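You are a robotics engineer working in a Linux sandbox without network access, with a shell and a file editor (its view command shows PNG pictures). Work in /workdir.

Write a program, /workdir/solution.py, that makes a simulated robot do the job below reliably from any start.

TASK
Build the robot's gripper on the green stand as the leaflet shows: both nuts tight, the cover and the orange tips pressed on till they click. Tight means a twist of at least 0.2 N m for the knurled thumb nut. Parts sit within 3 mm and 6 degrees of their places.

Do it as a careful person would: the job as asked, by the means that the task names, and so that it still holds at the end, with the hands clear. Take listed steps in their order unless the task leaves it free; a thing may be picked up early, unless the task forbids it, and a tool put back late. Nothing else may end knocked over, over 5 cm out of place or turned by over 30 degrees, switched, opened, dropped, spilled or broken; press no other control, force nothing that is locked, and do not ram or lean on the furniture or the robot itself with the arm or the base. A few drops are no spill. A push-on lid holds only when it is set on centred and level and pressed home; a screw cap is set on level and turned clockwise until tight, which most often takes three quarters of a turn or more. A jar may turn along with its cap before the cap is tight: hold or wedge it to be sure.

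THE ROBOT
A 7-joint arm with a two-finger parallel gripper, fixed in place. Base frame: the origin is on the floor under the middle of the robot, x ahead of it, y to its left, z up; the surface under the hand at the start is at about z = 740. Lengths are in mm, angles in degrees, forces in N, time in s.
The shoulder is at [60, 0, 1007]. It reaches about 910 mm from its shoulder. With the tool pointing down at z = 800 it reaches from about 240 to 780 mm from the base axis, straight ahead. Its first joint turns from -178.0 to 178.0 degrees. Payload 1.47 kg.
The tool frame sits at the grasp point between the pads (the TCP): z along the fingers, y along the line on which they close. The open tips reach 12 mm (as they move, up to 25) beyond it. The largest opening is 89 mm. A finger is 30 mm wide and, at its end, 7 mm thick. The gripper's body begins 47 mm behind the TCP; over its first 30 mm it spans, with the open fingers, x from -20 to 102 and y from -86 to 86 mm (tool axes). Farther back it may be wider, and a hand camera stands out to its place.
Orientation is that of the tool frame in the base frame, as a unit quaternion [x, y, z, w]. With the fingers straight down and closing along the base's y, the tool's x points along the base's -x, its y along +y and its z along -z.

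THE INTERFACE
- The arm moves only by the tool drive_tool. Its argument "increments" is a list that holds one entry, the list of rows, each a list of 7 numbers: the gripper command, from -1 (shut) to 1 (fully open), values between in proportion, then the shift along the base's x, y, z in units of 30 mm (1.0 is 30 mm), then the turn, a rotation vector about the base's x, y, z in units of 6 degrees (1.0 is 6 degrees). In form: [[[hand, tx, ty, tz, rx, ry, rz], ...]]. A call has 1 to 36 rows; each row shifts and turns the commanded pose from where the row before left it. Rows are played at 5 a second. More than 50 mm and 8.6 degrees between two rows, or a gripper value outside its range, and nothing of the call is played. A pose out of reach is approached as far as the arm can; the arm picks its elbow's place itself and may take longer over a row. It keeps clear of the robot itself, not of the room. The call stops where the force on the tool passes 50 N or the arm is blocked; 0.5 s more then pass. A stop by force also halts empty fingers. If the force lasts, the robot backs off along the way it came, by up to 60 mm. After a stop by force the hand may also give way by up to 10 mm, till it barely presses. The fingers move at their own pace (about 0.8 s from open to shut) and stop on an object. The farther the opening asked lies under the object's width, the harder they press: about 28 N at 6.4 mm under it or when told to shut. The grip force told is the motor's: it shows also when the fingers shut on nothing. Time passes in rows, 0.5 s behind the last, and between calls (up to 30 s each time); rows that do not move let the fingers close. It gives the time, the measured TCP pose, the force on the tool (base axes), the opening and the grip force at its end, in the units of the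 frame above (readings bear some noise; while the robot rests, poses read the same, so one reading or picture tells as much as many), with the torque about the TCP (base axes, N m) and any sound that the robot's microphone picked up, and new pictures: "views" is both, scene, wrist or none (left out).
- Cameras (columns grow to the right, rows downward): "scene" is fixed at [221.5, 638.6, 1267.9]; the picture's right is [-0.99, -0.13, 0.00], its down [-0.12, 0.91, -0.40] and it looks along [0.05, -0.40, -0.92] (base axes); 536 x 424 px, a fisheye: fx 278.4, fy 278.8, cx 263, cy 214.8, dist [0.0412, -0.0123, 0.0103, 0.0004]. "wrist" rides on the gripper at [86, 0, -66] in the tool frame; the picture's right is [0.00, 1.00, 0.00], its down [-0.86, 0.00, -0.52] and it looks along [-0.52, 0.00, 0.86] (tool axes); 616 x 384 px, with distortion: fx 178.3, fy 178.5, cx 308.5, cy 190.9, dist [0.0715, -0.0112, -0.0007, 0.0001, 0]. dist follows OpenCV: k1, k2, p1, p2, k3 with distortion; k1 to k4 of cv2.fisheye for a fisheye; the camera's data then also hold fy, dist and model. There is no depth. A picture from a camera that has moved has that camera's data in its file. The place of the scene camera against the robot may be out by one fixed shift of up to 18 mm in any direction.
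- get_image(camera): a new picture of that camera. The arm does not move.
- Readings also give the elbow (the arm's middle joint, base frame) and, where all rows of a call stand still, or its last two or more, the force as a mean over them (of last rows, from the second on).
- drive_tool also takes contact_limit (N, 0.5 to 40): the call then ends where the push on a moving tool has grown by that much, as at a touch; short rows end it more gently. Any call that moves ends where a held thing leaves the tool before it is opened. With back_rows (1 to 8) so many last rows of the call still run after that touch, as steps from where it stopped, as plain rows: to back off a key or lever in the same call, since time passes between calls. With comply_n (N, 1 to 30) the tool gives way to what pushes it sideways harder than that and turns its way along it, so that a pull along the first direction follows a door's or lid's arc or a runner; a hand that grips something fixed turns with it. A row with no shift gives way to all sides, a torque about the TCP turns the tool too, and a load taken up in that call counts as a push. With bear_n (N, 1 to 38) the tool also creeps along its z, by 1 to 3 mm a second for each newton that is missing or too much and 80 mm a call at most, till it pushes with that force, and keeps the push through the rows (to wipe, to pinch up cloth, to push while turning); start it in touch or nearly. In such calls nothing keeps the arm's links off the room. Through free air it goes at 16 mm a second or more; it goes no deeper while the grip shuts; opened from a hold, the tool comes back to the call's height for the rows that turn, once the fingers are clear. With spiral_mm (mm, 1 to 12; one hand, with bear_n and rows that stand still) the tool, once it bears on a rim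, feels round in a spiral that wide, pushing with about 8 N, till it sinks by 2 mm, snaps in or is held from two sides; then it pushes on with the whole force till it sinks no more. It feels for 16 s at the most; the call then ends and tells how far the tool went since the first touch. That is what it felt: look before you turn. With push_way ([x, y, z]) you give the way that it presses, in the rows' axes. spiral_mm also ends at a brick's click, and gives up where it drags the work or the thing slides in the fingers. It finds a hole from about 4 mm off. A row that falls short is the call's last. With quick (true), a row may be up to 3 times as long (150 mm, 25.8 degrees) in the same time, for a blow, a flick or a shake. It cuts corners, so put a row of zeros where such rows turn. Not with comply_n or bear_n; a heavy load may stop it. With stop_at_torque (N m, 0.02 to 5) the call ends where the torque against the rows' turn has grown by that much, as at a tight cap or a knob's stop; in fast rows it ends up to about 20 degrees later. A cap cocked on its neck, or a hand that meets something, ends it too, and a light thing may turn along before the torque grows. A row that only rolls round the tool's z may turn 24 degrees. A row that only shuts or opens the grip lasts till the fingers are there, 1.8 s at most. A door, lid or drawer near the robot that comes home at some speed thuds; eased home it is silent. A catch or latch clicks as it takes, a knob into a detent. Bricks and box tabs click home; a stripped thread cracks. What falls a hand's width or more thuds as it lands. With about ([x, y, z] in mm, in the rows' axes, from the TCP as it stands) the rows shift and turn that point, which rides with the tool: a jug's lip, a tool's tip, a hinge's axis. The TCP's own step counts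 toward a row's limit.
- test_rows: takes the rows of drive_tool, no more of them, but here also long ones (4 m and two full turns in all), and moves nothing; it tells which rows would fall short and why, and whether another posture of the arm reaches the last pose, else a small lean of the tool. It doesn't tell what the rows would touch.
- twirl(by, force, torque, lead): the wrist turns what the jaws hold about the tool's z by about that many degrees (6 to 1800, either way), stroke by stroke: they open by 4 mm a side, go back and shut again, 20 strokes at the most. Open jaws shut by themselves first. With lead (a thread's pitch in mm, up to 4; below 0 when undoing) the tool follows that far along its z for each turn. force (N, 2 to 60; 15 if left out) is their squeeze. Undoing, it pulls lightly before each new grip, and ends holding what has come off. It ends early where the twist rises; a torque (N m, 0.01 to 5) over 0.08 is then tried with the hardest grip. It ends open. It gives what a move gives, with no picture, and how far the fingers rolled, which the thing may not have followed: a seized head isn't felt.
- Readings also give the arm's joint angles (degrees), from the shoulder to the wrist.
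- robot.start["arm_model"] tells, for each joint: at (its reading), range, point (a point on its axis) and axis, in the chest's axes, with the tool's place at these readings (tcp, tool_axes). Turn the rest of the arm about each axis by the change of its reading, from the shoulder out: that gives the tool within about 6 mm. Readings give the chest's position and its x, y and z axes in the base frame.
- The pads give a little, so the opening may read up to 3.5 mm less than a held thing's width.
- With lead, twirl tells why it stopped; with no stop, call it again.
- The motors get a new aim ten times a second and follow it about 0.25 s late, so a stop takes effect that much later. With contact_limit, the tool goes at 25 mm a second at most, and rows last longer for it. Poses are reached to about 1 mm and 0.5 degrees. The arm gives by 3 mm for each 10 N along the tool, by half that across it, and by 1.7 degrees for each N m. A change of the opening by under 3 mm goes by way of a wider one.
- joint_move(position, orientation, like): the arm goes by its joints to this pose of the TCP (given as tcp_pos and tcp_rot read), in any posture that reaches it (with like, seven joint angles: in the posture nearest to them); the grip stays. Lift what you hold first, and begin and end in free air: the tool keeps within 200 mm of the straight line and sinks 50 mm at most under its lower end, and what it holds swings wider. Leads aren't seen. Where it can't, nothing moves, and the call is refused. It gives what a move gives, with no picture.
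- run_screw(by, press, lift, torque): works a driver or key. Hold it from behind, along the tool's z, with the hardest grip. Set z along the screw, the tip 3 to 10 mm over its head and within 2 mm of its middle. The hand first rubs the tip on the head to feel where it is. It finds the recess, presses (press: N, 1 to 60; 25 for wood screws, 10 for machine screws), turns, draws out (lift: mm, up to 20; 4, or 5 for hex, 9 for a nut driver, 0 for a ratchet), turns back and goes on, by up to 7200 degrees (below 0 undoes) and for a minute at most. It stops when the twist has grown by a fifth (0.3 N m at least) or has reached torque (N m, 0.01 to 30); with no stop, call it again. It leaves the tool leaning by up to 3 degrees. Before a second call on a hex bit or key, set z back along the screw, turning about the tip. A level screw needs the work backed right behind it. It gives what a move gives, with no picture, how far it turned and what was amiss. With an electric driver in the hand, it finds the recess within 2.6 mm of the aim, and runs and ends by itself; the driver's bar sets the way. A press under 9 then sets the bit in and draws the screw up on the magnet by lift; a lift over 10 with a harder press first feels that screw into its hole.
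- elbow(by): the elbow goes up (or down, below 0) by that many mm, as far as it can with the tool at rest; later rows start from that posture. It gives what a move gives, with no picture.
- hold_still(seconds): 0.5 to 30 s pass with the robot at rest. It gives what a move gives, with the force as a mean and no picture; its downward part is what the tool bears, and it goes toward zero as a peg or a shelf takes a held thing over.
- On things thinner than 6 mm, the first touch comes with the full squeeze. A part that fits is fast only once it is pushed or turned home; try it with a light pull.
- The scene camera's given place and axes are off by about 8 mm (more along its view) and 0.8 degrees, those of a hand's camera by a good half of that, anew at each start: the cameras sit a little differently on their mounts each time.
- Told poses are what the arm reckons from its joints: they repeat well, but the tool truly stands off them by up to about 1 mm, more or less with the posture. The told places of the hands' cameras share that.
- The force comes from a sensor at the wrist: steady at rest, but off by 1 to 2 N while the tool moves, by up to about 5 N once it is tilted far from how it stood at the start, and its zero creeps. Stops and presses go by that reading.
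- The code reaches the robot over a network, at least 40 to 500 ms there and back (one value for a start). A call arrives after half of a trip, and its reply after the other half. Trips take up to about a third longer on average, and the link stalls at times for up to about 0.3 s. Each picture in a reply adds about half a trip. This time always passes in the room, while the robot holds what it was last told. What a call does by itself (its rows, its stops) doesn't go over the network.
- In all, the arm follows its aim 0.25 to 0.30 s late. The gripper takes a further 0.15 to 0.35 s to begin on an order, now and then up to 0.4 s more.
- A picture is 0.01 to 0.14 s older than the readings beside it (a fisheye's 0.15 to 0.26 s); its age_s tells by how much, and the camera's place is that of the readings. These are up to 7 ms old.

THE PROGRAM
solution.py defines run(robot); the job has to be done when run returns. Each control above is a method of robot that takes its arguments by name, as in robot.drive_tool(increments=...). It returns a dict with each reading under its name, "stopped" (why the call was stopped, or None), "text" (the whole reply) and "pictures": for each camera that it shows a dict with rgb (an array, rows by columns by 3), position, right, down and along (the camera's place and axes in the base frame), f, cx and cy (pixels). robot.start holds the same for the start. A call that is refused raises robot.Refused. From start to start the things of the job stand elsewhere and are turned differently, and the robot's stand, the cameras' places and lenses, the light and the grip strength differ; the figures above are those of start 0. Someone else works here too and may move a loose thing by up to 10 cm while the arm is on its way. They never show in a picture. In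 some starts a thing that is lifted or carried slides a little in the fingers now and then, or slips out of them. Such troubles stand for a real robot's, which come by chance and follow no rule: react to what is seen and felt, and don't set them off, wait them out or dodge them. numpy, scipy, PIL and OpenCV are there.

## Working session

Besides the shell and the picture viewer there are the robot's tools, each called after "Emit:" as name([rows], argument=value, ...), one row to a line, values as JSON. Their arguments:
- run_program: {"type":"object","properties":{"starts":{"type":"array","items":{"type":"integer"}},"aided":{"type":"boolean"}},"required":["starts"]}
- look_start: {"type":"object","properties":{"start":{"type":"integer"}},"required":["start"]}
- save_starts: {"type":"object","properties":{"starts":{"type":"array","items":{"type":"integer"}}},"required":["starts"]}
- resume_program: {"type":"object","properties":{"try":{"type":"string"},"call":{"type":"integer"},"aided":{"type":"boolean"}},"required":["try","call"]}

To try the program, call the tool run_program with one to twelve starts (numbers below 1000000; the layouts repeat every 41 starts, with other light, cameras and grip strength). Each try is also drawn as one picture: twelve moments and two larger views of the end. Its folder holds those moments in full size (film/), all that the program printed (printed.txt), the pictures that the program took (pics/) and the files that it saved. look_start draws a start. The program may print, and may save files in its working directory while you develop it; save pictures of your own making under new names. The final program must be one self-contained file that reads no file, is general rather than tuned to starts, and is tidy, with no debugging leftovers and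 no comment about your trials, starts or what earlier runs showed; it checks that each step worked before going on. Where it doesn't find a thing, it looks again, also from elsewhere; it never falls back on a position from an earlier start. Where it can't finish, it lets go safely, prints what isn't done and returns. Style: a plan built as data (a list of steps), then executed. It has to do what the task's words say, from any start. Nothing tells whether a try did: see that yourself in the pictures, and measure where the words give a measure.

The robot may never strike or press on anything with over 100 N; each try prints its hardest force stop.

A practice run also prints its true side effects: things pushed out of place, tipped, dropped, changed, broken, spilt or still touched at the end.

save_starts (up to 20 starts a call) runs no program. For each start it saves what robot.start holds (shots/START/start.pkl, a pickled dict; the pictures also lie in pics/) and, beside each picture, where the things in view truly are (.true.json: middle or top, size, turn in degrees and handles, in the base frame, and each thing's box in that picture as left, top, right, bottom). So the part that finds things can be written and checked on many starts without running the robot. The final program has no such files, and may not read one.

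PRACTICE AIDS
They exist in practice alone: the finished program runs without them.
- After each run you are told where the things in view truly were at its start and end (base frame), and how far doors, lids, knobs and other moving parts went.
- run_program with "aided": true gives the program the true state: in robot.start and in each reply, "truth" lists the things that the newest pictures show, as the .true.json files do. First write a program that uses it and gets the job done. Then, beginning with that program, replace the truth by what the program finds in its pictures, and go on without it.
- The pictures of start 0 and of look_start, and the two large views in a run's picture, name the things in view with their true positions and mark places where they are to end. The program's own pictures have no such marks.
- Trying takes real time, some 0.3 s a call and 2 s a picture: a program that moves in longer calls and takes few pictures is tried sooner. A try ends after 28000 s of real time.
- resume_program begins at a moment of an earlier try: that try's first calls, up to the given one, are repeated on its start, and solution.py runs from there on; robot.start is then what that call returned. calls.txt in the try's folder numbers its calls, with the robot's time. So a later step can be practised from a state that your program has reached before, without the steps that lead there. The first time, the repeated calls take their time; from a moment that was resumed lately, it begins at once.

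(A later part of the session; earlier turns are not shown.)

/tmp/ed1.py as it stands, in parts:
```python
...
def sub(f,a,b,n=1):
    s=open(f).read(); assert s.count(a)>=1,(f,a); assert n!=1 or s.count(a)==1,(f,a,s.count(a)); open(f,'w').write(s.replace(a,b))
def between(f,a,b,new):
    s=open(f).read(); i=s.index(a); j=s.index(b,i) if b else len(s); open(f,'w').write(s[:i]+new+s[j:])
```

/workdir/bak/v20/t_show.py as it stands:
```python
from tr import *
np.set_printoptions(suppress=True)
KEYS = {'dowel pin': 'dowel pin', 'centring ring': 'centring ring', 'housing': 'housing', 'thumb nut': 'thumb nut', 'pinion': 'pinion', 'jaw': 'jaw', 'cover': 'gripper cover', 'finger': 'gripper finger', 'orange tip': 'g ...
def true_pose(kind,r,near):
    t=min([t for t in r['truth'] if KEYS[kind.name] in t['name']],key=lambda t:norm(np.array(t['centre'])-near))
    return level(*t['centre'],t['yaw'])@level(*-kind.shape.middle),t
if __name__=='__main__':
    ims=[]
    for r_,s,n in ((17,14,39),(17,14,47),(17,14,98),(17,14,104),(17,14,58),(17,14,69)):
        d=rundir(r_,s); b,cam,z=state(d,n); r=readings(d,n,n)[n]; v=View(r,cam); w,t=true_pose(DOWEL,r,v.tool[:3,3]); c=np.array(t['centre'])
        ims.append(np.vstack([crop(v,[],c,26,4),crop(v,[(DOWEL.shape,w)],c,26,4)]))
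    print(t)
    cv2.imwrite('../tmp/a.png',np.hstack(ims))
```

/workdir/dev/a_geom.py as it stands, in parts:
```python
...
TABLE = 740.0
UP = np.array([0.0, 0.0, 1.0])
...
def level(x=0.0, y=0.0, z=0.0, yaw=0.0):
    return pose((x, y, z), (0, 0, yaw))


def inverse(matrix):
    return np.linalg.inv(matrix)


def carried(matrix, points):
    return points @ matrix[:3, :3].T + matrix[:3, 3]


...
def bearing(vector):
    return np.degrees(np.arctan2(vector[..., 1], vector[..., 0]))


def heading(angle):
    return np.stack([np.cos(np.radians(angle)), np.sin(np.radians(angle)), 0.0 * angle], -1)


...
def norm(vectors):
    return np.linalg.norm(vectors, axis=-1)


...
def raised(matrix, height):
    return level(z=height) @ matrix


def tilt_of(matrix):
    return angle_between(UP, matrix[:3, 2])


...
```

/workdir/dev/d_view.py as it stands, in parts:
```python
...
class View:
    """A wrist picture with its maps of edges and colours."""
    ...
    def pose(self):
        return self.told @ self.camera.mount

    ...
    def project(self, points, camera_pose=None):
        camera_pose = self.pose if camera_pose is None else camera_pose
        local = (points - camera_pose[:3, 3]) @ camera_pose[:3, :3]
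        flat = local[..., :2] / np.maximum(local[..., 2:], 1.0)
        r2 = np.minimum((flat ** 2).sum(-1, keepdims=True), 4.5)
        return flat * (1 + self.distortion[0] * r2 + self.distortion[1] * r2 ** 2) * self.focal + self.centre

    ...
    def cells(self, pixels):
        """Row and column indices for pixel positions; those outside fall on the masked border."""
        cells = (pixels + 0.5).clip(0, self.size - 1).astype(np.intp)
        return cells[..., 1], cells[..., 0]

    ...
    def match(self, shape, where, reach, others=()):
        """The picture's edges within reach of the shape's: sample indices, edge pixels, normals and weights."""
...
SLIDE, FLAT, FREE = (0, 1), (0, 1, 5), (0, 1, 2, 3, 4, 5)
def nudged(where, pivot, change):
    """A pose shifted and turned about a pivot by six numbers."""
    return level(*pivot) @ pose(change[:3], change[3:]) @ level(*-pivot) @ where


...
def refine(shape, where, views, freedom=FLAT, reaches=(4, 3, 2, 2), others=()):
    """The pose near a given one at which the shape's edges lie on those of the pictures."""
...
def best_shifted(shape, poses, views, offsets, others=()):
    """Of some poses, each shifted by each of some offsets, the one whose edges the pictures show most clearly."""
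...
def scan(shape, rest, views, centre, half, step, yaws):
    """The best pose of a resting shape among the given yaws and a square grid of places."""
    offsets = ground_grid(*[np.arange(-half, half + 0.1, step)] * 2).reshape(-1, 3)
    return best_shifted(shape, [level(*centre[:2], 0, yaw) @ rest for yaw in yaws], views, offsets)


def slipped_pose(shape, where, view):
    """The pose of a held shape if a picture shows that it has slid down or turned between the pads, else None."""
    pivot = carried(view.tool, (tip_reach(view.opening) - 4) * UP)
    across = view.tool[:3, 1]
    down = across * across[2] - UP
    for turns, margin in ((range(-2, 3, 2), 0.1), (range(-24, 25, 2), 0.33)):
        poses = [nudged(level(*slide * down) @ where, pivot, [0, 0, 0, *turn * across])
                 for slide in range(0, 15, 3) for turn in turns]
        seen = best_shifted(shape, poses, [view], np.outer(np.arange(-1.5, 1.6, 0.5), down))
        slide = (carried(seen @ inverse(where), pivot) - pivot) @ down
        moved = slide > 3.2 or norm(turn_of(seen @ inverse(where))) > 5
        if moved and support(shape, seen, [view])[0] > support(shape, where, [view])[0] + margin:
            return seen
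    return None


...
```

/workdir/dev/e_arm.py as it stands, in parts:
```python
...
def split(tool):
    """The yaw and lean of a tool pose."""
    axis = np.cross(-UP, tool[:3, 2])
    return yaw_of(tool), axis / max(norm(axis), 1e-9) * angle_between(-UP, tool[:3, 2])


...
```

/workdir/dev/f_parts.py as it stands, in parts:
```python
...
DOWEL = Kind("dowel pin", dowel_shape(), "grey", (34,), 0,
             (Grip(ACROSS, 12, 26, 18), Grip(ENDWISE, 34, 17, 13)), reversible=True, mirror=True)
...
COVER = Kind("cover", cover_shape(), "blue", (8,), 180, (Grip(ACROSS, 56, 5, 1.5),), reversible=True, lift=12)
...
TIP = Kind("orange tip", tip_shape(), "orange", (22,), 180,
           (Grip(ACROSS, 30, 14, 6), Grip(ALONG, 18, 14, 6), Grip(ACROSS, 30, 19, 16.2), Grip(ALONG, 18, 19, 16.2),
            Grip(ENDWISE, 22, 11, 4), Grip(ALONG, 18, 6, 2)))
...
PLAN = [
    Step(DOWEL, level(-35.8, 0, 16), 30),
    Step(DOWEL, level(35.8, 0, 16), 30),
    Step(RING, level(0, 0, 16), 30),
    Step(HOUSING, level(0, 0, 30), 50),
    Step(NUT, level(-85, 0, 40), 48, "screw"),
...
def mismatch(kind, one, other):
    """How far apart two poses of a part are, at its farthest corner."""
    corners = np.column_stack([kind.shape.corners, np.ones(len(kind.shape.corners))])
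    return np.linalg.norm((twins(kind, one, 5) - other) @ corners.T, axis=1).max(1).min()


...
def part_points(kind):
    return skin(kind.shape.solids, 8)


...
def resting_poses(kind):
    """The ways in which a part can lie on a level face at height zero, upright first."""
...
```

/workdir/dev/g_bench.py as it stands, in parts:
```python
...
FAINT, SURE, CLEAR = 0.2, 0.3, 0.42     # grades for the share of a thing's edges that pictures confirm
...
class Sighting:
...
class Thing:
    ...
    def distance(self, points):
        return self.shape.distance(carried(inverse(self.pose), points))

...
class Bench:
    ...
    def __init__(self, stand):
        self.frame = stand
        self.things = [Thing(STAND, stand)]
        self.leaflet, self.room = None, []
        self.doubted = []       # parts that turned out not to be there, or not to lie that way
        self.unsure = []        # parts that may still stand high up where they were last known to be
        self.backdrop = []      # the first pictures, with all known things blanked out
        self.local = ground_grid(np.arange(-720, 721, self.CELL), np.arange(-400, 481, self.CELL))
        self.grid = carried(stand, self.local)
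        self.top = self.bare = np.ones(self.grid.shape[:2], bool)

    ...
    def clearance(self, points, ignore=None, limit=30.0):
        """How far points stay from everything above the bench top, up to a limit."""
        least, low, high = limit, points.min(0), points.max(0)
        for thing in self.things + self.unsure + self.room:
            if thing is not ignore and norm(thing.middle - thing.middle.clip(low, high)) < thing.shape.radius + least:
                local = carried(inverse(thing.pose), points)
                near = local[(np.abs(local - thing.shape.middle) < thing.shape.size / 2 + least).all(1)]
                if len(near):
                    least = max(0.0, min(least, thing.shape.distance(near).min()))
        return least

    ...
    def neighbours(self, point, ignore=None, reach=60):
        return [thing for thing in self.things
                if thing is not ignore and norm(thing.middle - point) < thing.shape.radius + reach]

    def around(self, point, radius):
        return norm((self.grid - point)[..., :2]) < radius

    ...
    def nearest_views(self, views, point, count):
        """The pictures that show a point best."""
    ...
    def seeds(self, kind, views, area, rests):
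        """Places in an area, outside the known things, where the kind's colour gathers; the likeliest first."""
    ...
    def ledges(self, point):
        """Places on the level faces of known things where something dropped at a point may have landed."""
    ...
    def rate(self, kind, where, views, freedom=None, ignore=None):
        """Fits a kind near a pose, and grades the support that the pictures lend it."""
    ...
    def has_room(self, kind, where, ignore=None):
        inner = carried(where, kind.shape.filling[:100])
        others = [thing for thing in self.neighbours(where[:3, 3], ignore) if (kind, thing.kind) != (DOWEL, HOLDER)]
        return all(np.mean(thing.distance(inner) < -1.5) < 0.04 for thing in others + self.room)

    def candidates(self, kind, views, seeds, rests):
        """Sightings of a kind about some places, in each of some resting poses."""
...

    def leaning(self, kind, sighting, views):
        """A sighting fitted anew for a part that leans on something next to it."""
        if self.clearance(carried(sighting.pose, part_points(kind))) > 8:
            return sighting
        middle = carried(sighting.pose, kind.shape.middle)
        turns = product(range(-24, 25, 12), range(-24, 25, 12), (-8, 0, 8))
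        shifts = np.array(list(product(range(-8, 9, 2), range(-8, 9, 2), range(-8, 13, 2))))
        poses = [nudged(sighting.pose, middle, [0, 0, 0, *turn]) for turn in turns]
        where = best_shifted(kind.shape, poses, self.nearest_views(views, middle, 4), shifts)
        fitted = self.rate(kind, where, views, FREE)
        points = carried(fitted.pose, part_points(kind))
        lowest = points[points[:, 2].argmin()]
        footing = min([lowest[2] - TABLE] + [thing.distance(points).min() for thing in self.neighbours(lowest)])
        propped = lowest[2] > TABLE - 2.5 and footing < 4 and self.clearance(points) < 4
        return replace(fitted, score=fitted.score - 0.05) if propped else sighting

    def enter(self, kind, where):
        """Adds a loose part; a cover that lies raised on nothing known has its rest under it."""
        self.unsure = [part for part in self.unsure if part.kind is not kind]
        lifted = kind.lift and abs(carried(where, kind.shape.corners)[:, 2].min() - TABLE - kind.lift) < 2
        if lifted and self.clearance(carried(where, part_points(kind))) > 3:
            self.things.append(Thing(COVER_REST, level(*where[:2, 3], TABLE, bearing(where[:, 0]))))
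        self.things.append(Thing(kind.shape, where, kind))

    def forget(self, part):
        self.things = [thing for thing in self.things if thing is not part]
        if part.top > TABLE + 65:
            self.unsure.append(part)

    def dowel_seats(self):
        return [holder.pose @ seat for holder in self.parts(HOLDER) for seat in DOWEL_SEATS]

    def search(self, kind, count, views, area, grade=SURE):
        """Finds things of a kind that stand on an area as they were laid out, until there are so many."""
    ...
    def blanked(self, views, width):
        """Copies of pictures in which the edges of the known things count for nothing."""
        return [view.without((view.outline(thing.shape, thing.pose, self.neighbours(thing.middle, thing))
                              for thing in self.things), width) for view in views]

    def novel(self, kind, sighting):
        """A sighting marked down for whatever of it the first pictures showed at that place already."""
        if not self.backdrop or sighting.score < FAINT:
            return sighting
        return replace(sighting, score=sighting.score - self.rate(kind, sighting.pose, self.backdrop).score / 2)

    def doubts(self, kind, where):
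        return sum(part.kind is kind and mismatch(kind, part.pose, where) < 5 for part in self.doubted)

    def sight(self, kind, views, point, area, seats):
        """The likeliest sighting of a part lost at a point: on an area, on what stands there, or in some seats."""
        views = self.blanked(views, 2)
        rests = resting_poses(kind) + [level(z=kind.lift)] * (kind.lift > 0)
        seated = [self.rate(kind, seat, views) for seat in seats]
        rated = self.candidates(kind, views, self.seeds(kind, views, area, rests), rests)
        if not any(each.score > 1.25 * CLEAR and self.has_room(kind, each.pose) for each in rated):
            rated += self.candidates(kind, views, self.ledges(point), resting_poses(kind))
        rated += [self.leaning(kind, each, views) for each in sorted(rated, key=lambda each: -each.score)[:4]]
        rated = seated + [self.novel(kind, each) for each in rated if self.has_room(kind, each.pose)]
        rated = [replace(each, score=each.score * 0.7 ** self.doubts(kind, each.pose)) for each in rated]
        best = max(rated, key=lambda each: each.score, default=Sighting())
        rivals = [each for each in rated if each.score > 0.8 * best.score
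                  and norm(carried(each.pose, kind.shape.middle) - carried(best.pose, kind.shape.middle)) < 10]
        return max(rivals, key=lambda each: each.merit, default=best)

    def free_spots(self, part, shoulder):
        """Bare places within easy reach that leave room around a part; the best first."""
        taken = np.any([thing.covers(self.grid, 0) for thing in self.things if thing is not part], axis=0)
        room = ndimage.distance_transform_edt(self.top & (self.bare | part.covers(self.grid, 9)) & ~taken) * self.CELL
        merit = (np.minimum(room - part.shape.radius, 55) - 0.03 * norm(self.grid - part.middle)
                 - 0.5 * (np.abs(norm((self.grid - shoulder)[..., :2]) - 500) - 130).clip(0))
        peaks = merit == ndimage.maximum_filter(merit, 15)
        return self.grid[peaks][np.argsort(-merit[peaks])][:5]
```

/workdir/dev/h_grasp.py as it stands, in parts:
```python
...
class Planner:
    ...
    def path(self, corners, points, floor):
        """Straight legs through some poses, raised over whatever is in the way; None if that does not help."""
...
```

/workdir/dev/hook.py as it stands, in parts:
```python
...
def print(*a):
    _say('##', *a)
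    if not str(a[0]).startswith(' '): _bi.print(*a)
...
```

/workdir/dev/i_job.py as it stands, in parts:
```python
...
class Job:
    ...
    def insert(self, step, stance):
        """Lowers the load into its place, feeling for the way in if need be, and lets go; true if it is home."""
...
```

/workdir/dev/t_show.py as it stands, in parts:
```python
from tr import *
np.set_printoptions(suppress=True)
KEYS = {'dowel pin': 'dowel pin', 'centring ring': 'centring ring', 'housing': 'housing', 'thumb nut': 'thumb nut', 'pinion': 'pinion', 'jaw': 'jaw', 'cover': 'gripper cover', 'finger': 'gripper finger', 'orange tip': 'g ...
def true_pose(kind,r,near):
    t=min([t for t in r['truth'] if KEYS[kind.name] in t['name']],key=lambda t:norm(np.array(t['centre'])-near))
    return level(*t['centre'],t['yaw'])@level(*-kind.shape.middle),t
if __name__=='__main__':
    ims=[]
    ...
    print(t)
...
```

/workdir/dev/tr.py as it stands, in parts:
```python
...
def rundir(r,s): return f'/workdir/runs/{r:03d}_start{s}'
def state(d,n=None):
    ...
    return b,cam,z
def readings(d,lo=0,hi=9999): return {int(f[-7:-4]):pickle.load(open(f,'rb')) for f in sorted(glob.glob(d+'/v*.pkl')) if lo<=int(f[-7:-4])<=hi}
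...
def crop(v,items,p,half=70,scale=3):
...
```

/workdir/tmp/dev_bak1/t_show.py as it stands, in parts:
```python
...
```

```bash
cd /workdir/dev; cat t_seek.py t_124.py t_rec.py; cat e_arm.py; cat /tmp/ed1.py
```

```text
from t_show import *
def replay(r,s,kind,n0,n1,point,step=None):
    d=rundir(r,s); b,cam,z=state(d,n0); R=readings(d,n0+1,n1); V=[View(q,cam) for q in R.values()]
    p=carried(b.frame,np.array(point,float)); seats=[] if step is None else [raised(b.frame@step.place,step.depth*k) for k in (0,.5,1)]
    t=time.time(); o=b.sight(kind,V,p,b.around(p,200),seats+b.dowel_seats()*(kind is DOWEL))
    print(kind.name,len(V),'%.2f'%o.score,o.pose is not None and (carried(inverse(b.frame)@o.pose,kind.shape.middle).round(1),round(tilt_of(o.pose))),'%.0fs'%(time.time()-t))
    return b,V,o
if __name__=='__main__':
    replay(17,14,FINGER,455,462,(85,-64,60),PLAN[10])
from t_show import *
d=rundir(20,124); n0=47; b0,cam,z=state(d); V0=[View(r,cam) for r in readings(d,6,n0).values()]; back=b0.blanked(V0,7)
b,cam,z=state(d,87); b.backdrop=back
V=[View(q,cam) for q in readings(d,88,101).values()]
for pt in ((-277,16,57),(-207,14,57)):
    p=carried(b.frame,np.array(pt,float)); t=time.time(); print(len(b.ledges(p)))
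    o=b.sight(DOWEL,V,p,b.around(p,170),b.dowel_seats())
    print('%.2f'%o.score,carried(inverse(b.frame)@o.pose,DOWEL.shape.middle).round(1),round(tilt_of(o.pose)),'%.0fs'%(time.time()-t))
d=rundir(20,120); b,cam,z=state(d,344); r=readings(d,354,354)[354]; v=View(r,cam)
part=Thing(FINGER.shape,b.frame@PLAN[10].place,FINGER); b.things.append(part)
o=b.inspect(part,PLAN[10],v); q=inverse(b.frame)@o.pose; print('120',o.score,q[:3,3],bearing(q[:,0]))
from t_show import *
import re
class A(Arm):
    def __init__(s,r): s.reading=r; s.shoulder=np.array([60,0,1007.]); s.order=20
def last(d,n): 
    R=readings(d,0,n); return R[max(R)]
def put(b,kind,mid,yaw,tilt):
    rest=min(resting_poses(kind),key=lambda r:abs(tilt_of(r)-tilt))
    w=level(yaw=yaw-bearing(rest[:,0]))@rest; w[:3,3]+=np.array(mid)-carried(w,kind.shape.middle); p=Thing(kind.shape,b.frame@w,kind); b.things.append(p); return p
def chain(pl,b,part,step):
    for it in range(5):
        t=time.time(); g=pl.grasp(part,step,b.frame@step.place)
        if g is None:
            f=pl.fingertips_on(part); print(' NONE; tips',f and (round(180-tilt_of(f[0])),f[1]),end=' ')
            if not f: break
            pl.arm.reading=dict(pl.arm.reading,tcp_pos=f[0][:3,3],tcp_rot=Rotation.from_matrix(f[0][:3,:3]).as_quat()); w=pl.way_out(part); print('way',(b.frame[:3,:3].T@w).round()); part.pose=level(*w)@part.pose; continue
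        print(' %s w%.1f h%.0f lean%d/%d %.0fs'%('DIRECT' if g.direct else 'to%d'%tilt_of(g.put.where),g.hold.width,g.hold.cost,180-tilt_of(g.pick.where@g.hold.approach),180-tilt_of(g.put.where@g.hold.tool),time.time()-t))
        if g.direct: break
        w=g.put.where; part.pose=level(*w[:2,3],TABLE,bearing(w[:,0])) if tilt_of(w)<40 else w
def at(d,pat,k=0):
    L=open(d+'/log.txt').read().split('\n'); i=[i for i,l in enumerate(L) if pat in l][k]
    return max(int(l.split()[0]) for l in L[:i] if re.match(r'\d+ ',l))
if __name__=='__main__':
  for mid,yaw,tilt in (((-158.2,-100.1,10.6),-121,145),((-95.7,-165.7,7.9),-10,111),((-39.1,-142.7,7.9),-71,111),((-38.5,-199.1,7.9),-136,111)):
    d=rundir(21,132); n=at(d,'sight jaw 0.58'); b,cam,z=state(d,n); pl=Planner(A(last(d,n)),b); print('jaw',mid); chain(pl,b,put(b,JAW,mid,yaw,tilt),PLAN[7])
  d=rundir(21,140); n=at(d,'sight dowel pin 0.46'); b,cam,z=state(d,n); pl=Planner(A(last(d,n)),b); print('dowel'); chain(pl,b,put(b,DOWEL,(-356.9,166,5.7),-145,90),PLAN[1])
  d=rundir(21,139); n=at(d,'sight cover 0.71'); n0=at(d,'FORCED DROP cover'); b,cam,z=state(d,n); V=[View(q,cam) for q in readings(d,n0,n).values()]
  p=carried(b.frame,np.array([149,-33,190.])); o=b.sight(COVER,V,p,b.around(p,170),[]); print('cover',o.score,tilt_of(o.pose)); b.enter(COVER,o.pose); pl=Planner(A(last(d,n)),b); chain(pl,b,b.things[-1],PLAN[9])
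  for s in (133,135,141,142):
    d=rundir(21,s); b,cam,z=state(d,9999); pl=Planner(A(last(d,9999)),b); allt=list(b.things); o=[]
    for i,st in enumerate(PLAN):
        b.things=[t for t in allt if not t.step and not(t.kind and t.kind.grips)]+[Thing(q.kind.shape,b.frame@q.place,q.kind,q) for q in PLAN[:i+1]]
        f=pl.fingertips_on(b.things[-1]); o.append(f and (round(180-tilt_of(f[0])),f[1]))
    f=pl.fingertips_on([t for t in b.things if t.kind is COVER][0]); print(s,o,f and (round(180-tilt_of(f[0])),f[1]))
from d_view import *
# ---------------------------------------------------------------- the arm

DOWN = pose(turn=(0, 180, 0))


def tool_pose(at, yaw, lean=(0, 0, 0)):
    """The tool pointing down with its camera opposite the yaw's heading, then leant by a level rotation vector."""
    return pose(at, lean) @ level(yaw=yaw) @ DOWN


def lean_toward(direction, angle):
    """The lean that swings the fingertips toward a heading."""
    return heading(direction - 90) * angle


def yaw_of(tool):
    return np.degrees(np.arctan2(-tool[..., 1, 0] - tool[..., 0, 1], tool[..., 1, 1] - tool[..., 0, 0]))


def split(tool):
    """The yaw and lean of a tool pose."""
    axis = np.cross(-UP, tool[:3, 2])
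    return yaw_of(tool), axis / max(norm(axis), 1e-9) * angle_between(-UP, tool[:3, 2])


class Arm:
    """Moves and readings. Every move is sent as steps from the measured pose."""

    def __init__(self, robot):
        self.robot = robot
        self.reading = robot.start
        self.shoulder = np.array(robot.start["chest position"]) + robot.start["arm_model"]["point"][0]
        self.camera = Camera(robot.start["pictures"]["wrist"])
        self.order = self.opening
        self.origin = self.tool     # where the last move began
        self.clicks = self.pops = 0

    @property
    def tool(self):
        return pose(self.reading["tcp_pos"], Rotation.from_quat(self.reading["tcp_rot"]).as_rotvec(degrees=True))

    @property
    def opening(self):
        return self.reading["grip_width"]

    @property
    def push(self):
        return self.reading["wrist_force"][2]

    @property
    def stop(self):
        return self.reading["stopped"] or ""

    @property
    def joints(self):
        return self.reading["joint angles"]

    def azimuth(self, point):
        return bearing(point - self.shoulder)

    def distance(self, point):
        return norm(point[:2] - self.shoulder[:2])

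    def spin(self, tool):
        """The last joint's angle for a tool pose, with the elbow up."""
        return wrapped(self.azimuth(tool[..., :3, 3]) - 180 - yaw_of(tool))

    def line(self, start, goal, pace=40.0, spin=None):
        """Evenly spaced poses after the start up to the goal.

        The tool turns the short way or, if the last joint's angle at the start is given, the way that it allows."""
        (yaw0, lean0), (yaw1, lean1) = split(start), split(goal)
        turn, shift = wrapped(yaw1 - yaw0), goal[:3, 3] - start[:3, 3]
        if spin is not None:
            swing = wrapped(self.azimuth(goal[:3, 3]) - self.azimuth(start[:3, 3]))
            turn += 360 * round((swing + spin + wrapped(self.spin(start) - spin) - self.spin(goal) - turn) / 360)
        count = int(max(norm(shift) / pace, (abs(turn) + norm(lean1 - lean0)) / 7)) + 1
        return [tool_pose(start[:3, 3] + shift * t, yaw0 + turn * t, lean0 + (lean1 - lean0) * t)
                for t in np.arange(1, count + 1) / count]

    def wrist(self, tools):
        """Where the wrist joint is for tool poses: behind the tool and off its axis."""
        at, axis = tools[..., :3, 3], tools[..., :3, 2]
        outward = heading(self.azimuth(at))
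        offset = outward - axis * (axis * outward).sum(-1, keepdims=True)
        return at - 247 * axis - 76 * offset / (norm(offset)[..., None] + 1e-9)

    def strain(self, tools):
        """How awkward tool poses are for the arm; infinite where they are not well within reach."""
        wrist = self.wrist(tools)
        stretch, spin = norm(wrist - self.shoulder), np.abs(self.spin(tools))
        lean = angle_between(tools[..., :3, 2], -UP)
        within = (stretch > 168) & (stretch < 628) & (lean < 76) & (spin < 150) & (wrist[..., 2] > TABLE + 75)
        cost = 0.05 * (lean + np.maximum(spin - 105, 0) + np.maximum(stretch - 605, 0)) + 0.004 * spin
        return np.where(within, cost, np.inf)

    def shortfall(self, poses):
        """Which of some poses in a row the robot says it would not reach."""
        tested = poses[::-(len(poses) // 36 + 1)][::-1]
        verdict = self.robot.test_rows(increments=[self.rows(tested)]).get("would fall short", "")
        short = np.zeros(len(tested), bool)
        short[[int(row) - 1 for row in re.findall(r"\d+", verdict.split("(")[0])]] = True
        return short

    def rows(self, poses):
        grip = float(np.clip(self.order / 44.5 - 1, -1, 1))
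        return [[grip, *map(float, (b - a)[:3, 3] / 30), *map(float, turn_of(b @ inverse(a)) / 6)]
                for a, b in zip([self.tool, *poses], poses)]

    def take(self, reading):
        """Takes in a reply; false if the move was stopped."""
        self.reading = reading
        heard = str(reading.get("heard"))
        self.clicks += "snap" in heard or "click" in heard
        self.pops += "pop" in heard
        return not reading["stopped"]

    def follow(self, poses, **options):
        rows, self.origin = self.rows(poses), self.tool
        return all(self.take(self.robot.drive_tool(increments=[rows[first:first + 36]], **options))
                   for first in range(0, len(rows), 36))

    def move(self, goal, pace=40.0, **options):
        return self.follow(self.line(self.tool, goal, pace), **options)

    def swing(self, goal):
        """A move in which the wrist may turn a long way."""
        return self.follow(self.line(self.tool, goal, spin=self.joints[6]))

    def rise(self, height, pace=12.0):
        return self.move(raised(self.tool, height), pace)

    def sink(self, depth, limit, pace=2.5):
        """Goes straight down; false if it met a push of the limit on the way."""
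        return self.move(raised(self.tool, -depth), pace, contact_limit=limit)

    def align(self, goal, point):
        """Takes a pose, and corrects until a point given in the tool frame is where that pose puts it."""
        for attempt in range(5):
            aim = goal.copy()
            askew = norm(turn_of(goal @ inverse(self.tool))) > 0.5
            if not askew:
                aim[:3, :3] = self.tool[:3, :3]
            aim[:3, 3] += carried(goal, point) - carried(aim, point)
            error = (aim - self.tool)[:3, 3]
            if norm(error[:2]) < 0.5 + 0.15 * attempt and abs(error[2]) < 0.9 and (not askew or attempt > 1):
                break
            if not self.move(aim, 10):
                return False
        return norm(carried(goal, point) - carried(self.tool, point)) < 2.5

    def stay(self, rows, **options):
        return self.follow([self.tool] * rows, **options)

    def grip(self, opening):
        self.order = opening
        self.stay(1)

    def twirl(self, **options):
        """Turns what the fingers hold, stroke by stroke; gives how far they rolled."""
        self.take(self.robot.twirl(**options))
        self.order = self.opening
        return abs(self.reading["fingers rolled"])

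    def look(self):
        self.stay(2, views="wrist")
        return View(self.reading, self.camera)

    def raise_elbow(self):
        with suppress(self.robot.Refused):
            self.take(self.robot.elbow(by=300))

    def untwist(self, stand):
        """Brings the arm back to its plain posture; if raising the elbow is not enough, high in front of the stand."""
        if abs(self.joints[2]) > 35:
            self.raise_elbow()
        if max(abs(self.joints[2]), abs(self.joints[4])) > 80:
            outward = float(self.azimuth(stand[:3, 3]))
            hub = stand[:3, 3] - 130 * heading(outward) + 300 * UP
            self.rise(hub[2] - self.tool[2, 3], 25)
            self.move(tool_pose(hub, yaw_of(self.tool)))
            plain = Rotation.from_matrix(tool_pose(hub, outward - 180)[:3, :3]).as_quat()
            with suppress(self.robot.Refused):
                self.take(self.robot.joint_move(position=hub.tolist(), orientation=plain.tolist(),
                                                like=[outward, 10, 0, 110, 0, 60, 0]))
import re
def sub(f,a,b,n=1):
    s=open(f).read(); assert s.count(a)>=1,(f,a); assert n!=1 or s.count(a)==1,(f,a,s.count(a)); open(f,'w').write(s.replace(a,b))
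def between(f,a,b,new):
    s=open(f).read(); i=s.index(a); j=s.index(b,i) if b else len(s); open(f,'w').write(s[:i]+new+s[j:])
```

```bash
cd /workdir/dev; cat > t_tipflip.py <<'E'
from t_rec import *
def events(d):
    L=open(d+'/log.txt').read().split('\n'); n=0; n0=0; out=[]
    for l in L:
        if re.match(r'\d+ ',l): n=int(l.split()[0])
        if l.startswith('## lose'): n0=n; pt=eval(re.search(r'\[.*\]',l).group(0))
        m=re.match(r'## sight (.*?) ([-\d.]+) (\[.*?\]) y(\S+) t(\d+)(.*)',l)
        if m: out.append(dict(n0=n0,n=n,kind=KINDS[m[1]],score=float(m[2]),mid=eval(m[3]),yaw=float(m[4]),tilt=int(m[5]),truth=m[6],pt=pt if n0 else (0,0,0)))
    return out
if __name__=='__main__':
  for r,s in ((22,145),(22,148),(22,149)):
    d=rundir(r,s)
    for e in [e for e in events(d) if e['kind'] is TIP and e['tilt']==90][:6]:
        b,cam,z=state(d,e['n']); V=[View(q,cam) for q in readings(d,e['n0']+1,e['n']).values()]
        mid=carried(b.frame,np.array(e['mid'])); o=[]
        for rest in [r for r in resting_poses(TIP) if abs(tilt_of(r)-90)<3 and abs(carried(r,TIP.shape.middle)[2]-e['mid'][2])<1]:
            w=scan(TIP.shape,raised(rest,TABLE),V,mid,3,1,np.arange(0,360,6))
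            for yaw in (0,180):
                q=b.rate(TIP,nudged(w,carried(w,TIP.shape.middle),[0,0,0,0,0,yaw]),V)
                hole=carried(q.pose,np.zeros(3)); dark=[]
                for v in V:
                    c=-(v.eye-hole)@q.pose[:3,2]/norm(v.eye-hole); ce=v.cells(v.project(hole))
                    if c>0.2 and v.open[ce]: dark.append(int(v.rgb[ce][0]))
                o.append('z->%d s%.2f m%.1f %s'%(bearing(q.pose[:,2])-bearing(b.frame[:,0]),q.score,q.merit,dark))
        print(s,e['n'],e['mid'],len(V),' | '.join(o),flush=True)
E
OMP_NUM_THREADS=1 python t_tipflip.py
```

```text
145 658 [155.6, -111.1, 15.0] 4 z->-104 s0.54 m13.1 [49, 51] | z->75 s0.53 m13.2 [135]
145 725 [155.4, -112.1, 15.0] 4 z->74 s0.50 m12.3 [164] | z->-105 s0.52 m12.8 [56, 49]
145 794 [155.7, -112.4, 15.0] 4 z->74 s0.53 m13.1 [178] | z->-105 s0.55 m13.4 [48, 54]
145 861 [154.7, -112.2, 15.0] 4 z->74 s0.56 m13.9 [168] | z->-105 s0.57 m13.9 [47, 61]
145 928 [155.6, -113.2, 15.0] 4 z->73 s0.55 m13.6 [165] | z->-106 s0.56 m13.6 [55, 51]
145 995 [155.1, -112.1, 15.0] 4 z->-104 s0.52 m12.9 [45, 58] | z->75 s0.51 m12.8 [174]
148 427 [-344.3, -114.9, 15.0] 4 z->165 s0.61 m15.8 [96, 87] | z->-14 s0.62 m14.8 []
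148 583 [283.1, 135.9, 15.0] 4 z->74 s0.59 m15.0 [] | z->-105 s0.65 m15.6 []
148 618 [284.1, 137.4, 15.0] 4 z->75 s0.56 m14.5 [] | z->-104 s0.59 m14.2 []
148 651 [283.2, 136.7, 15.0] 4 z->75 s0.53 m13.7 [] | z->-104 s0.58 m13.9 []
148 684 [283.4, 136.4, 15.0] 4 z->74 s0.56 m14.3 [] | z->-105 s0.61 m14.6 []
148 718 [284.3, 136.6, 15.0] 4 z->75 s0.59 m15.1 [] | z->-104 s0.66 m15.6 []
149 565 [429.3, -190.1, 15.0] 4 z->45 s0.56 m12.9 [118] | z->224 s0.61 m13.1 []
149 672 [428.1, -191.3, 15.0] 4 z->43 s0.56 m12.7 [120] | z->223 s0.57 m12.1 []
149 744 [428.4, -190.9, 15.0] 4 z->44 s0.55 m12.5 [125] | z->223 s0.58 m12.3 []
149 815 [428.4, -191.1, 15.0] 4 z->44 s0.56 m12.9 [132] | z->224 s0.60 m12.9 []
149 887 [428.6, -191.5, 15.0] 4 z->43 s0.54 m12.3 [122] | z->223 s0.57 m12.1 []
149 916 [391.4, -199.5, 15.0] 4 z->38 s0.62 m15.9 [] | z->218 s0.63 m16.0 [43]
```

```bash
cd /workdir/dev; mkdir -p ../bak/v22; cp *.py ../bak/v22/; cat > /tmp/e.py <<'E'
import sys; sys.path.insert(0,'/tmp')
from ed1 import *
g='g_bench.py'
sub(g,"        self.unsure = []        # parts that may still stand high up where they were last known to be\n",
      "        self.former = []        # parts that are being looked for, in their last known poses\n")
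sub(g,'''        """How far points stay from everything above the bench top, up to a limit."""
        least, low, high = limit, points.min(0), points.max(0)
        for thing in self.things + self.unsure + self.room:''','''        """How far points stay from everything that is, or may still be, above the bench top; up to a limit."""
        least, low, high = limit, points.min(0), points.max(0)
        for thing in self.things + self.room + [part for part in self.former if part.top > TABLE + 65]:''')
sub(g,"        self.unsure = [part for part in self.unsure if part.kind is not kind]\n","        self.former = [part for part in self.former if part.kind is not kind]\n")
sub(g,'''        if part.top > TABLE + 65:
            self.unsure.append(part)
''','''        self.former.append(part)
''')
between(g,"    def leaning(self","    def enter(self",'''    def is_propped(self, kind, where):
        """Whether a part in some pose would have both a footing and something to lean on."""
        points = carried(where, part_points(kind))
        lowest = points[points[:, 2].argmin()]
        footing = min([lowest[2] - TABLE] + [thing.distance(points).min() for thing in self.neighbours(lowest)])
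        return lowest[2] > TABLE - 2.5 and footing < 4 and self.clearance(points) < 4

    def leaning(self, kind, where, views):
        """Sightings of a part that leans on something near a pose; the more it is tilted, the less they count."""
        middle, rated = carried(where, kind.shape.middle), []
        if self.clearance(carried(where, part_points(kind))) > 12:
            return rated
        steps = np.arange(-7, 8) * np.clip(kind.shape.radius / 15, 1.5, 3)
        shifts = np.array(list(product(steps, steps, steps[2:])))
        for tilt in (10, 22, 34, 46, 58):
            turns = product(heading(np.arange(0, 360, 720 / tilt)) * tilt, np.outer((-8, 0, 8), UP))
            poses = [nudged(where, middle, [0, 0, 0, *lean + yaw]) for lean, yaw in turns]
            rough = best_shifted(kind.shape, poses, self.nearest_views(views, middle, 4), shifts)
            fitted = self.rate(kind, refine(kind.shape, rough, views, FREE, (6, 4)), views, FREE)
            if self.is_propped(kind, fitted.pose):
                rated.append(replace(fitted, score=fitted.score - 0.03 - tilt / 600))
        return rated

''')
between(g,"    def sight(self","    def free_spots",'''    def as_left(self, kind, sighting, views):
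        """A sighting turned end for end, if the part was laid down that way and pictures can hardly tell."""
        middle = carried(sighting.pose, kind.shape.middle)
        turned = self.rate(kind, nudged(sighting.pose, middle, [0, 0, 0, 0, 0, 180]), views)
        laid = [part.pose for part in self.former if part.kind is kind and 45 < tilt_of(part.pose) < 135]
        if turned.score > 0.8 * sighting.score and any(mismatch(kind, where, turned.pose) < 8 for where in laid):
            return replace(sighting, pose=turned.pose)
        return sighting

    def sight(self, kind, views, point, area, seats):
        """The likeliest sighting of a part lost at a point: on an area, on what stands there, or in some seats."""
        def undecided():
            return not any(each.score > 1.25 * CLEAR and self.has_room(kind, each.pose) for each in rated)

        views = self.blanked(views, 2)
        rests = resting_poses(kind) + [level(z=kind.lift)] * (kind.lift > 0)
        seated = [self.rate(kind, seat, views) for seat in seats]
        rated = self.candidates(kind, views, self.seeds(kind, views, area, rests), rests)
        if undecided():
            rated += self.candidates(kind, views, self.ledges(point), resting_poses(kind))
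        if undecided():
            leads = [each.pose for each in sorted(rated, key=lambda each: -each.score)[:5]] + seats[len(seats) // 2:][:1]
            rated += [each for lead in leads for each in self.leaning(kind, lead, views)]
        rated = seated + [self.novel(kind, each) for each in rated if self.has_room(kind, each.pose)]
        rated = [replace(each, score=each.score * 0.7 ** self.doubts(kind, each.pose)) for each in rated]
        if not rated:
            return Sighting()
        best = max(rated, key=lambda each: each.score)
        rivals = [each for each in rated if each.score >= min(0.8 * best.score, best.score)
                  and norm(carried(each.pose, kind.shape.middle) - carried(best.pose, kind.shape.middle)) < 10]
        return self.as_left(kind, max(rivals, key=lambda each: each.merit), views)

''')
E
python /tmp/e.py; cat > t_lean.py <<'E'
from t_tipflip import *
def go(r,s,kind,n0,n1,point,step,sn=None,rad=170):
    d=rundir(r,s); b0,cam,z=state(d); V0=[View(q,cam) for q in readings(d,6,47).values()]; back=b0.blanked(V0,7)
    b,cam,z=state(d,sn or n1); b.backdrop=back; R=readings(d,n0+1,n1); V=[View(q,cam) for q in R.values()]
    p=carried(b.frame,np.array(point,float))
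    seats=[] if step is None else [b.frame@level(sl,0,step.depth*k)@step.place for k,sl in product((0,.5,1),range(-6,7,3) if step.jaw else [0])]
    t=time.time(); o=b.sight(kind,V,p,b.around(p,rad),seats+b.dowel_seats()*(kind is DOWEL))
    mid=carried(o.pose,kind.shape.middle)
    ts=[t_ for q in list(R.values())[::-1] for t_ in q['truth'] if KEYS[kind.name] in t_['name']]; tt=min(ts,key=lambda q:norm(np.array(q['centre'])-mid))
    print(r,s,kind.name,len(V),'%.2f'%o.score,carried(inverse(b.frame),mid).round(1),round(tilt_of(o.pose)),'err',(np.array(tt['centre'])-mid).round(1),tt['tilt'],'%.0fs'%(time.time()-t),flush=True)
    return b,V,o
if __name__=='__main__':
    go(22,150,COVER,349,361,(-1,0,120),PLAN[9])
    go(22,150,COVER,416,441,(0,0,0),PLAN[9],rad=900)
E
OMP_NUM_THREADS=1 python t_lean.py; grep -E "^## (sight|lose|Setb|grasp|touch)" ../runs/022_start152/log.txt | head -30 | cut -c1-150
```

```text
22 150 cover 4 0.30 [ 8.5 70.2 72. ] 90 err [-67.4 -53.8  21. ] 53 177s
22 150 cover 9 0.70 [  2.5 -59.3  15.5] 26 err [-0.6  1.5  0.5] 26 55s
## grasp dowel pin [-259.3, -89.3, 22.0] y145 t0 direct True lean 0/0 to t0 w12 h0.0 p0.0 q0.0
## lose dowel pin [-235.0, -80.0, 107.0]
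## Setback: the dowel pin slipped out of the fingers.
## sight dowel pin 0.4 [-252.3, -90.9, 26.3] y47 t18 TRUTH d[-1.7, -0.6, 0.7] yaw0.0 tilt25
## sight dowel pin 0.26 [-259.1, -89.5, 22.0] y145 t0 TRUTH d[5.1, -2.1, 5.0] yaw0.0 tilt25
## sight dowel pin 0.29 [-116.5, 145.4, 5.7] y-1 t90 TRUTH d[-137.4, -236.9, 21.3] yaw0.0 tilt25
## sight dowel pin 0.24 [-377.1, 338.4, 5.7] y173 t90 TRUTH d[78.6, -401.0, 16.3] yaw0.0 tilt0
## grasp dowel pin [-252.3, -90.9, 26.3] y47 t18 direct False lean 18/0 to t0 w12 h0.0 p0.9 q0.0
## lose dowel pin [-40.0, -132.0, 17.0]
## sight dowel pin 0.43 [-40.1, -128.3, 17.0] y45 t0 TRUTH d[-0.3, -1.2, 0.0] yaw0.0 tilt0
## grasp dowel pin [-40.1, -128.3, 17.0] y45 t0 direct True lean 0/0 to t0 w12 h0.0 p0.0 q0.0
## grasp dowel pin [-299.0, -62.4, 22.0] y145 t0 direct True lean 0/0 to t0 w12 h0.0 p0.0 q0.0
## lose dowel pin [-33.0, -14.0, 61.0]
## Setback: the dowel pin slipped out of the fingers.
## sight dowel pin 0.35 [33.5, -40.0, 20.7] y-1 t90 TRUTH d[7.3, 41.3, 20.3] yaw0.0 tilt27
## sight dowel pin 0.34 [37.1, 0.0, 40.0] y0 t0 TRUTH d[3.8, 1.3, 1.0] yaw0.0 tilt27
## sight dowel pin 0.27 [41.5, 4.7, 35.7] y-146 t90 TRUTH d[-0.6, -3.3, 5.3] yaw0.0 tilt27
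## sight dowel pin 0.43 [33.7, -39.7, 20.7] y-0 t90 TRUTH d[7.2, 41.0, 20.3] yaw0.0 tilt27
## grasp dowel pin [33.7, -39.7, 20.7] y-0 t90 direct False lean 0/0 to t90 w34 h5.5 p1.6 q0.3
## lose dowel pin [32.0, -37.0, 21.0]
## Setback: the dowel pin is not between the fingers as it should be.
## sight dowel pin 0.31 [-26.0, -41.6, 20.7] y180 t90 TRUTH d[-10.2, 40.7, 12.3] yaw-0.0 tilt0
## sight dowel pin 0.25 [37.6, -0.1, 40.0] y0 t0 TRUTH d[3.2, 1.4, 1.0] yaw0.0 tilt27
## sight dowel pin 0.33 [-25.9, -41.8, 20.7] y-180 t90 TRUTH d[-10.4, 41.0, 12.3] yaw-0.0 tilt0
## sight dowel pin 0.37 [26.2, -39.5, 20.7] y-0 t90 TRUTH d[14.6, 40.8, 20.3] yaw0.0 tilt27
## grasp dowel pin [26.2, -39.5, 20.7] y-0 t90 direct False lean 0/0 to t90 w34 h5.5 p1.9 q0.3
## lose dowel pin [27.0, -37.0, 21.0]
## Setback: the dowel pin is not between the fingers as it should be.
## sight dowel pin 0.32 [36.8, 0.0, 33.0] y0 t0 TRUTH d[4.0, 1.3, 8.0] yaw0.0 tilt27
## sight dowel pin 0.36 [-10.0, -240.8, 5.7] y179 t90 TRUTH d[-26.3, 239.9, 27.3] yaw0.0 tilt0
```

```bash
cd /workdir/dev; cat > /tmp/t1.py <<'E'
import sys; sys.path.insert(0,'/workdir/dev')
from t_lean import *
d=rundir(22,150); b,cam,z=state(d,361); V=b.blanked([View(q,cam) for q in readings(d,350,361).values()],2)
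k=COVER; seat=b.frame@level(0,0,14.75)@PLAN[9].place
c=carried(b.frame,np.array([-1.1,-15.6,93])); w=nudged(level(*c-carried(seat,k.shape.middle))@seat,c,[0,0,0,*53*b.frame[:3,0]])
w=refine(k.shape,w,V,FREE,(6,4)); o=b.rate(k,w,V,FREE); print(o.score,tilt_of(o.pose),carried(inverse(b.frame)@o.pose,k.shape.middle),b.is_propped(k,o.pose),b.has_room(k,o.pose))
t=time.time()
b.is_propped=lambda *a: True
for e in b.leaning(k,seat,V): print(e.score,tilt_of(e.pose),carried(inverse(b.frame)@e.pose,k.shape.middle).round(1))
print(time.time()-t)
cv2.imwrite('../tmp/a.png',np.hstack([cv2.resize(crop(v,[(k.shape,o.pose)],c,110,4),(450,450),interpolation=cv2.INTER_AREA) for v in V]))
E
OMP_NUM_THREADS=1 python /tmp/t1.py
```

```text
0.7180001119183753 52.82323737693468 [ -0.53885251 -15.80899423  92.34032699] True True
0.30577854050105197 5.727456868806325 [  0.4 -14.2  79.3]
0.3071989828454042 25.119179170324138 [-1.  -8.8 79.2]
0.35129482180750604 36.620771602932145 [ -0.5 -16.   92.3]
0.25329505671722863 44.07048265319198 [ -0.9 -19.7  94.1]
0.17773498757864536 56.01193301191148 [-3.1 25.8 98.4]
11.385769605636597
```

View /workdir/tmp/a.png

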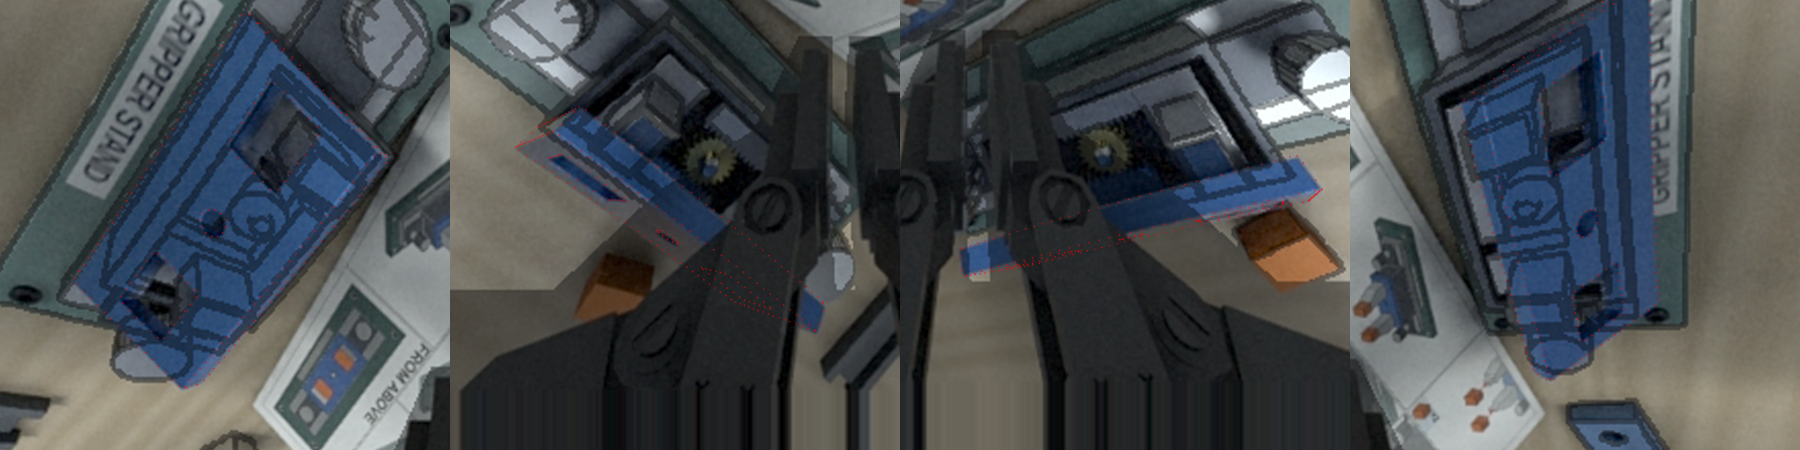

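```bash
cd /workdir/dev; cat > /tmp/e.py <<'E'
import sys; sys.path.insert(0,'/tmp')
from ed1 import *
g='g_bench.py'
sub(g,'''            rough = best_shifted(kind.shape, poses, self.nearest_views(views, middle, 4), shifts)
            fitted = self.rate(kind, refine(kind.shape, rough, views, FREE, (6, 4)), views, FREE)
''','''            rough = polish(kind.shape, best_shifted(kind.shape, poses, near, shifts), near)
            fitted = self.rate(kind, rough, views, FREE)
''')
sub(g,"        shifts = np.array(list(product(steps, steps, steps[2:])))\n","        near, shifts = self.nearest_views(views, middle, 4), np.array(list(product(steps, steps, steps[2:])))\n")
sub('d_view.py','''def slipped_pose(''','''def polish(shape, where, views):
    """A rough pose improved by ever smaller turns and shifts in all directions."""
    ways = np.array(list(product((-1, 0, 1), repeat=3)))
    shifts = np.array(list(product(np.arange(-4.5, 4.6, 1.5), repeat=3)))
    for angle in (12, 8, 6, 4, 2):
        poses = [nudged(where, carried(where, shape.middle), [0, 0, 0, *turn]) for turn in angle * ways]
        where = best_shifted(shape, poses, views, shifts)
    return where


def slipped_pose(''')
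E
python /tmp/e.py; OMP_NUM_THREADS=1 python /tmp/t1.py; grep -n "sight dowel" ../runs/022_start152/log.txt | head -12; python - <<'E'
import sys; sys.path.insert(0,'/workdir/dev')
from t_tipflip import *
for e in events(rundir(22,152))[:12]: print({k:v for k,v in e.items() if k not in('kind',)})
E
```

```text
0.7180001119183753 52.82323737693468 [ -0.53885251 -15.80899423  92.34032699] True True
0.2654685984189136 9.779234357889235 [  0.3 -13.9  73.7]
0.23327981555898575 36.44999108838878 [ -0.3 -16.5  92.2]
0.6317435154826502 52.81910790967246 [ -0.5 -15.8  92.3]
0.6113759711551404 52.817267797409784 [ -0.5 -15.8  92.4]
0.3508352853807991 62.916724125950374 [-5.8 23.  89.9]
14.917853355407715
84:## sight dowel pin 0.4 [-252.3, -90.9, 26.3] y47 t18 TRUTH d[-1.7, -0.6, 0.7] yaw0.0 tilt25
96:## sight dowel pin 0.26 [-259.1, -89.5, 22.0] y145 t0 TRUTH d[5.1, -2.1, 5.0] yaw0.0 tilt25
120:## sight dowel pin 0.29 [-116.5, 145.4, 5.7] y-1 t90 TRUTH d[-137.4, -236.9, 21.3] yaw0.0 tilt25
127:## sight dowel pin 0.24 [-377.1, 338.4, 5.7] y173 t90 TRUTH d[78.6, -401.0, 16.3] yaw0.0 tilt0
161:## sight dowel pin 0.43 [-40.1, -128.3, 17.0] y45 t0 TRUTH d[-0.3, -1.2, 0.0] yaw0.0 tilt0
217:## sight dowel pin 0.35 [33.5, -40.0, 20.7] y-1 t90 TRUTH d[7.3, 41.3, 20.3] yaw0.0 tilt27
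228:## sight dowel pin 0.34 [37.1, 0.0, 40.0] y0 t0 TRUTH d[3.8, 1.3, 1.0] yaw0.0 tilt27
253:## sight dowel pin 0.27 [41.5, 4.7, 35.7] y-146 t90 TRUTH d[-0.6, -3.3, 5.3] yaw0.0 tilt27
261:## sight dowel pin 0.43 [33.7, -39.7, 20.7] y-0 t90 TRUTH d[7.2, 41.0, 20.3] yaw0.0 tilt27
288:## sight dowel pin 0.31 [-26.0, -41.6, 20.7] y180 t90 TRUTH d[-10.2, 40.7, 12.3] yaw-0.0 tilt0
298:## sight dowel pin 0.25 [37.6, -0.1, 40.0] y0 t0 TRUTH d[3.2, 1.4, 1.0] yaw0.0 tilt27
323:## sight dowel pin 0.33 [-25.9, -41.8, 20.7] y-180 t90 TRUTH d[-10.4, 41.0, 12.3] yaw-0.0 tilt0
{'n0': 61, 'n': 74, 'score': 0.4, 'mid': [-252.3, -90.9, 26.3], 'yaw': 47.0, 'tilt': 18, 'truth': ' TRUTH d[-1.7, -0.6, 0.7] yaw0.0 tilt25', 'pt': [-235.0, -80.0, 107.0]}
{'n0': 61, 'n': 88, 'score': 0.26, 'mid': [-259.1, -89.5, 22.0], 'yaw': 145.0, 'tilt': 0, 'truth': ' TRUTH d[5.1, -2.1, 5.0] yaw0.0 tilt25', 'pt': [-235.0, -80.0, 107.0]}
{'n0': 61, 'n': 120, 'score': 0.29, 'mid': [-116.5, 145.4, 5.7], 'yaw': -1.0, 'tilt': 90, 'truth': ' TRUTH d[-137.4, -236.9, 21.3] yaw0.0 tilt25', 'pt': [-235.0, -80.0, 107.0]}
{'n0': 61, 'n': 127, 'score': 0.24, 'mid': [-377.1, 338.4, 5.7], 'yaw': 173.0, 'tilt': 90, 'truth': ' TRUTH d[78.6, -401.0, 16.3] yaw0.0 tilt0', 'pt': [-235.0, -80.0, 107.0]}
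{'n0': 147, 'n': 161, 'score': 0.43, 'mid': [-40.1, -128.3, 17.0], 'yaw': 45.0, 'tilt': 0, 'truth': ' TRUTH d[-0.3, -1.2, 0.0] yaw0.0 tilt0', 'pt': [-40.0, -132.0, 17.0]}
{'n0': 193, 'n': 209, 'score': 0.35, 'mid': [33.5, -40.0, 20.7], 'yaw': -1.0, 'tilt': 90, 'truth': ' TRUTH d[7.3, 41.3, 20.3] yaw0.0 tilt27', 'pt': [-33.0, -14.0, 61.0]}
{'n0': 193, 'n': 222, 'score': 0.34, 'mid': [37.1, 0.0, 40.0], 'yaw': 0.0, 'tilt': 0, 'truth': ' TRUTH d[3.8, 1.3, 1.0] yaw0.0 tilt27', 'pt': [-33.0, -14.0, 61.0]}
{'n0': 193, 'n': 255, 'score': 0.27, 'mid': [41.5, 4.7, 35.7], 'yaw': -146.0, 'tilt': 90, 'truth': ' TRUTH d[-0.6, -3.3, 5.3] yaw0.0 tilt27', 'pt': [-33.0, -14.0, 61.0]}
{'n0': 193, 'n': 263, 'score': 0.43, 'mid': [33.7, -39.7, 20.7], 'yaw': -0.0, 'tilt': 90, 'truth': ' TRUTH d[7.2, 41.0, 20.3] yaw0.0 tilt27', 'pt': [-33.0, -14.0, 61.0]}
{'n0': 274, 'n': 289, 'score': 0.31, 'mid': [-26.0, -41.6, 20.7], 'yaw': 180.0, 'tilt': 90, 'truth': ' TRUTH d[-10.2, 40.7, 12.3] yaw-0.0 tilt0', 'pt': [32.0, -37.0, 21.0]}
{'n0': 274, 'n': 302, 'score': 0.25, 'mid': [37.6, -0.1, 40.0], 'yaw': 0.0, 'tilt': 0, 'truth': ' TRUTH d[3.2, 1.4, 1.0] yaw0.0 tilt27', 'pt': [32.0, -37.0, 21.0]}
{'n0': 274, 'n': 335, 'score': 0.33, 'mid': [-25.9, -41.8, 20.7], 'yaw': -180.0, 'tilt': 90, 'truth': ' TRUTH d[-10.4, 41.0, 12.3] yaw-0.0 tilt0', 'pt': [32.0, -37.0, 21.0]}
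```

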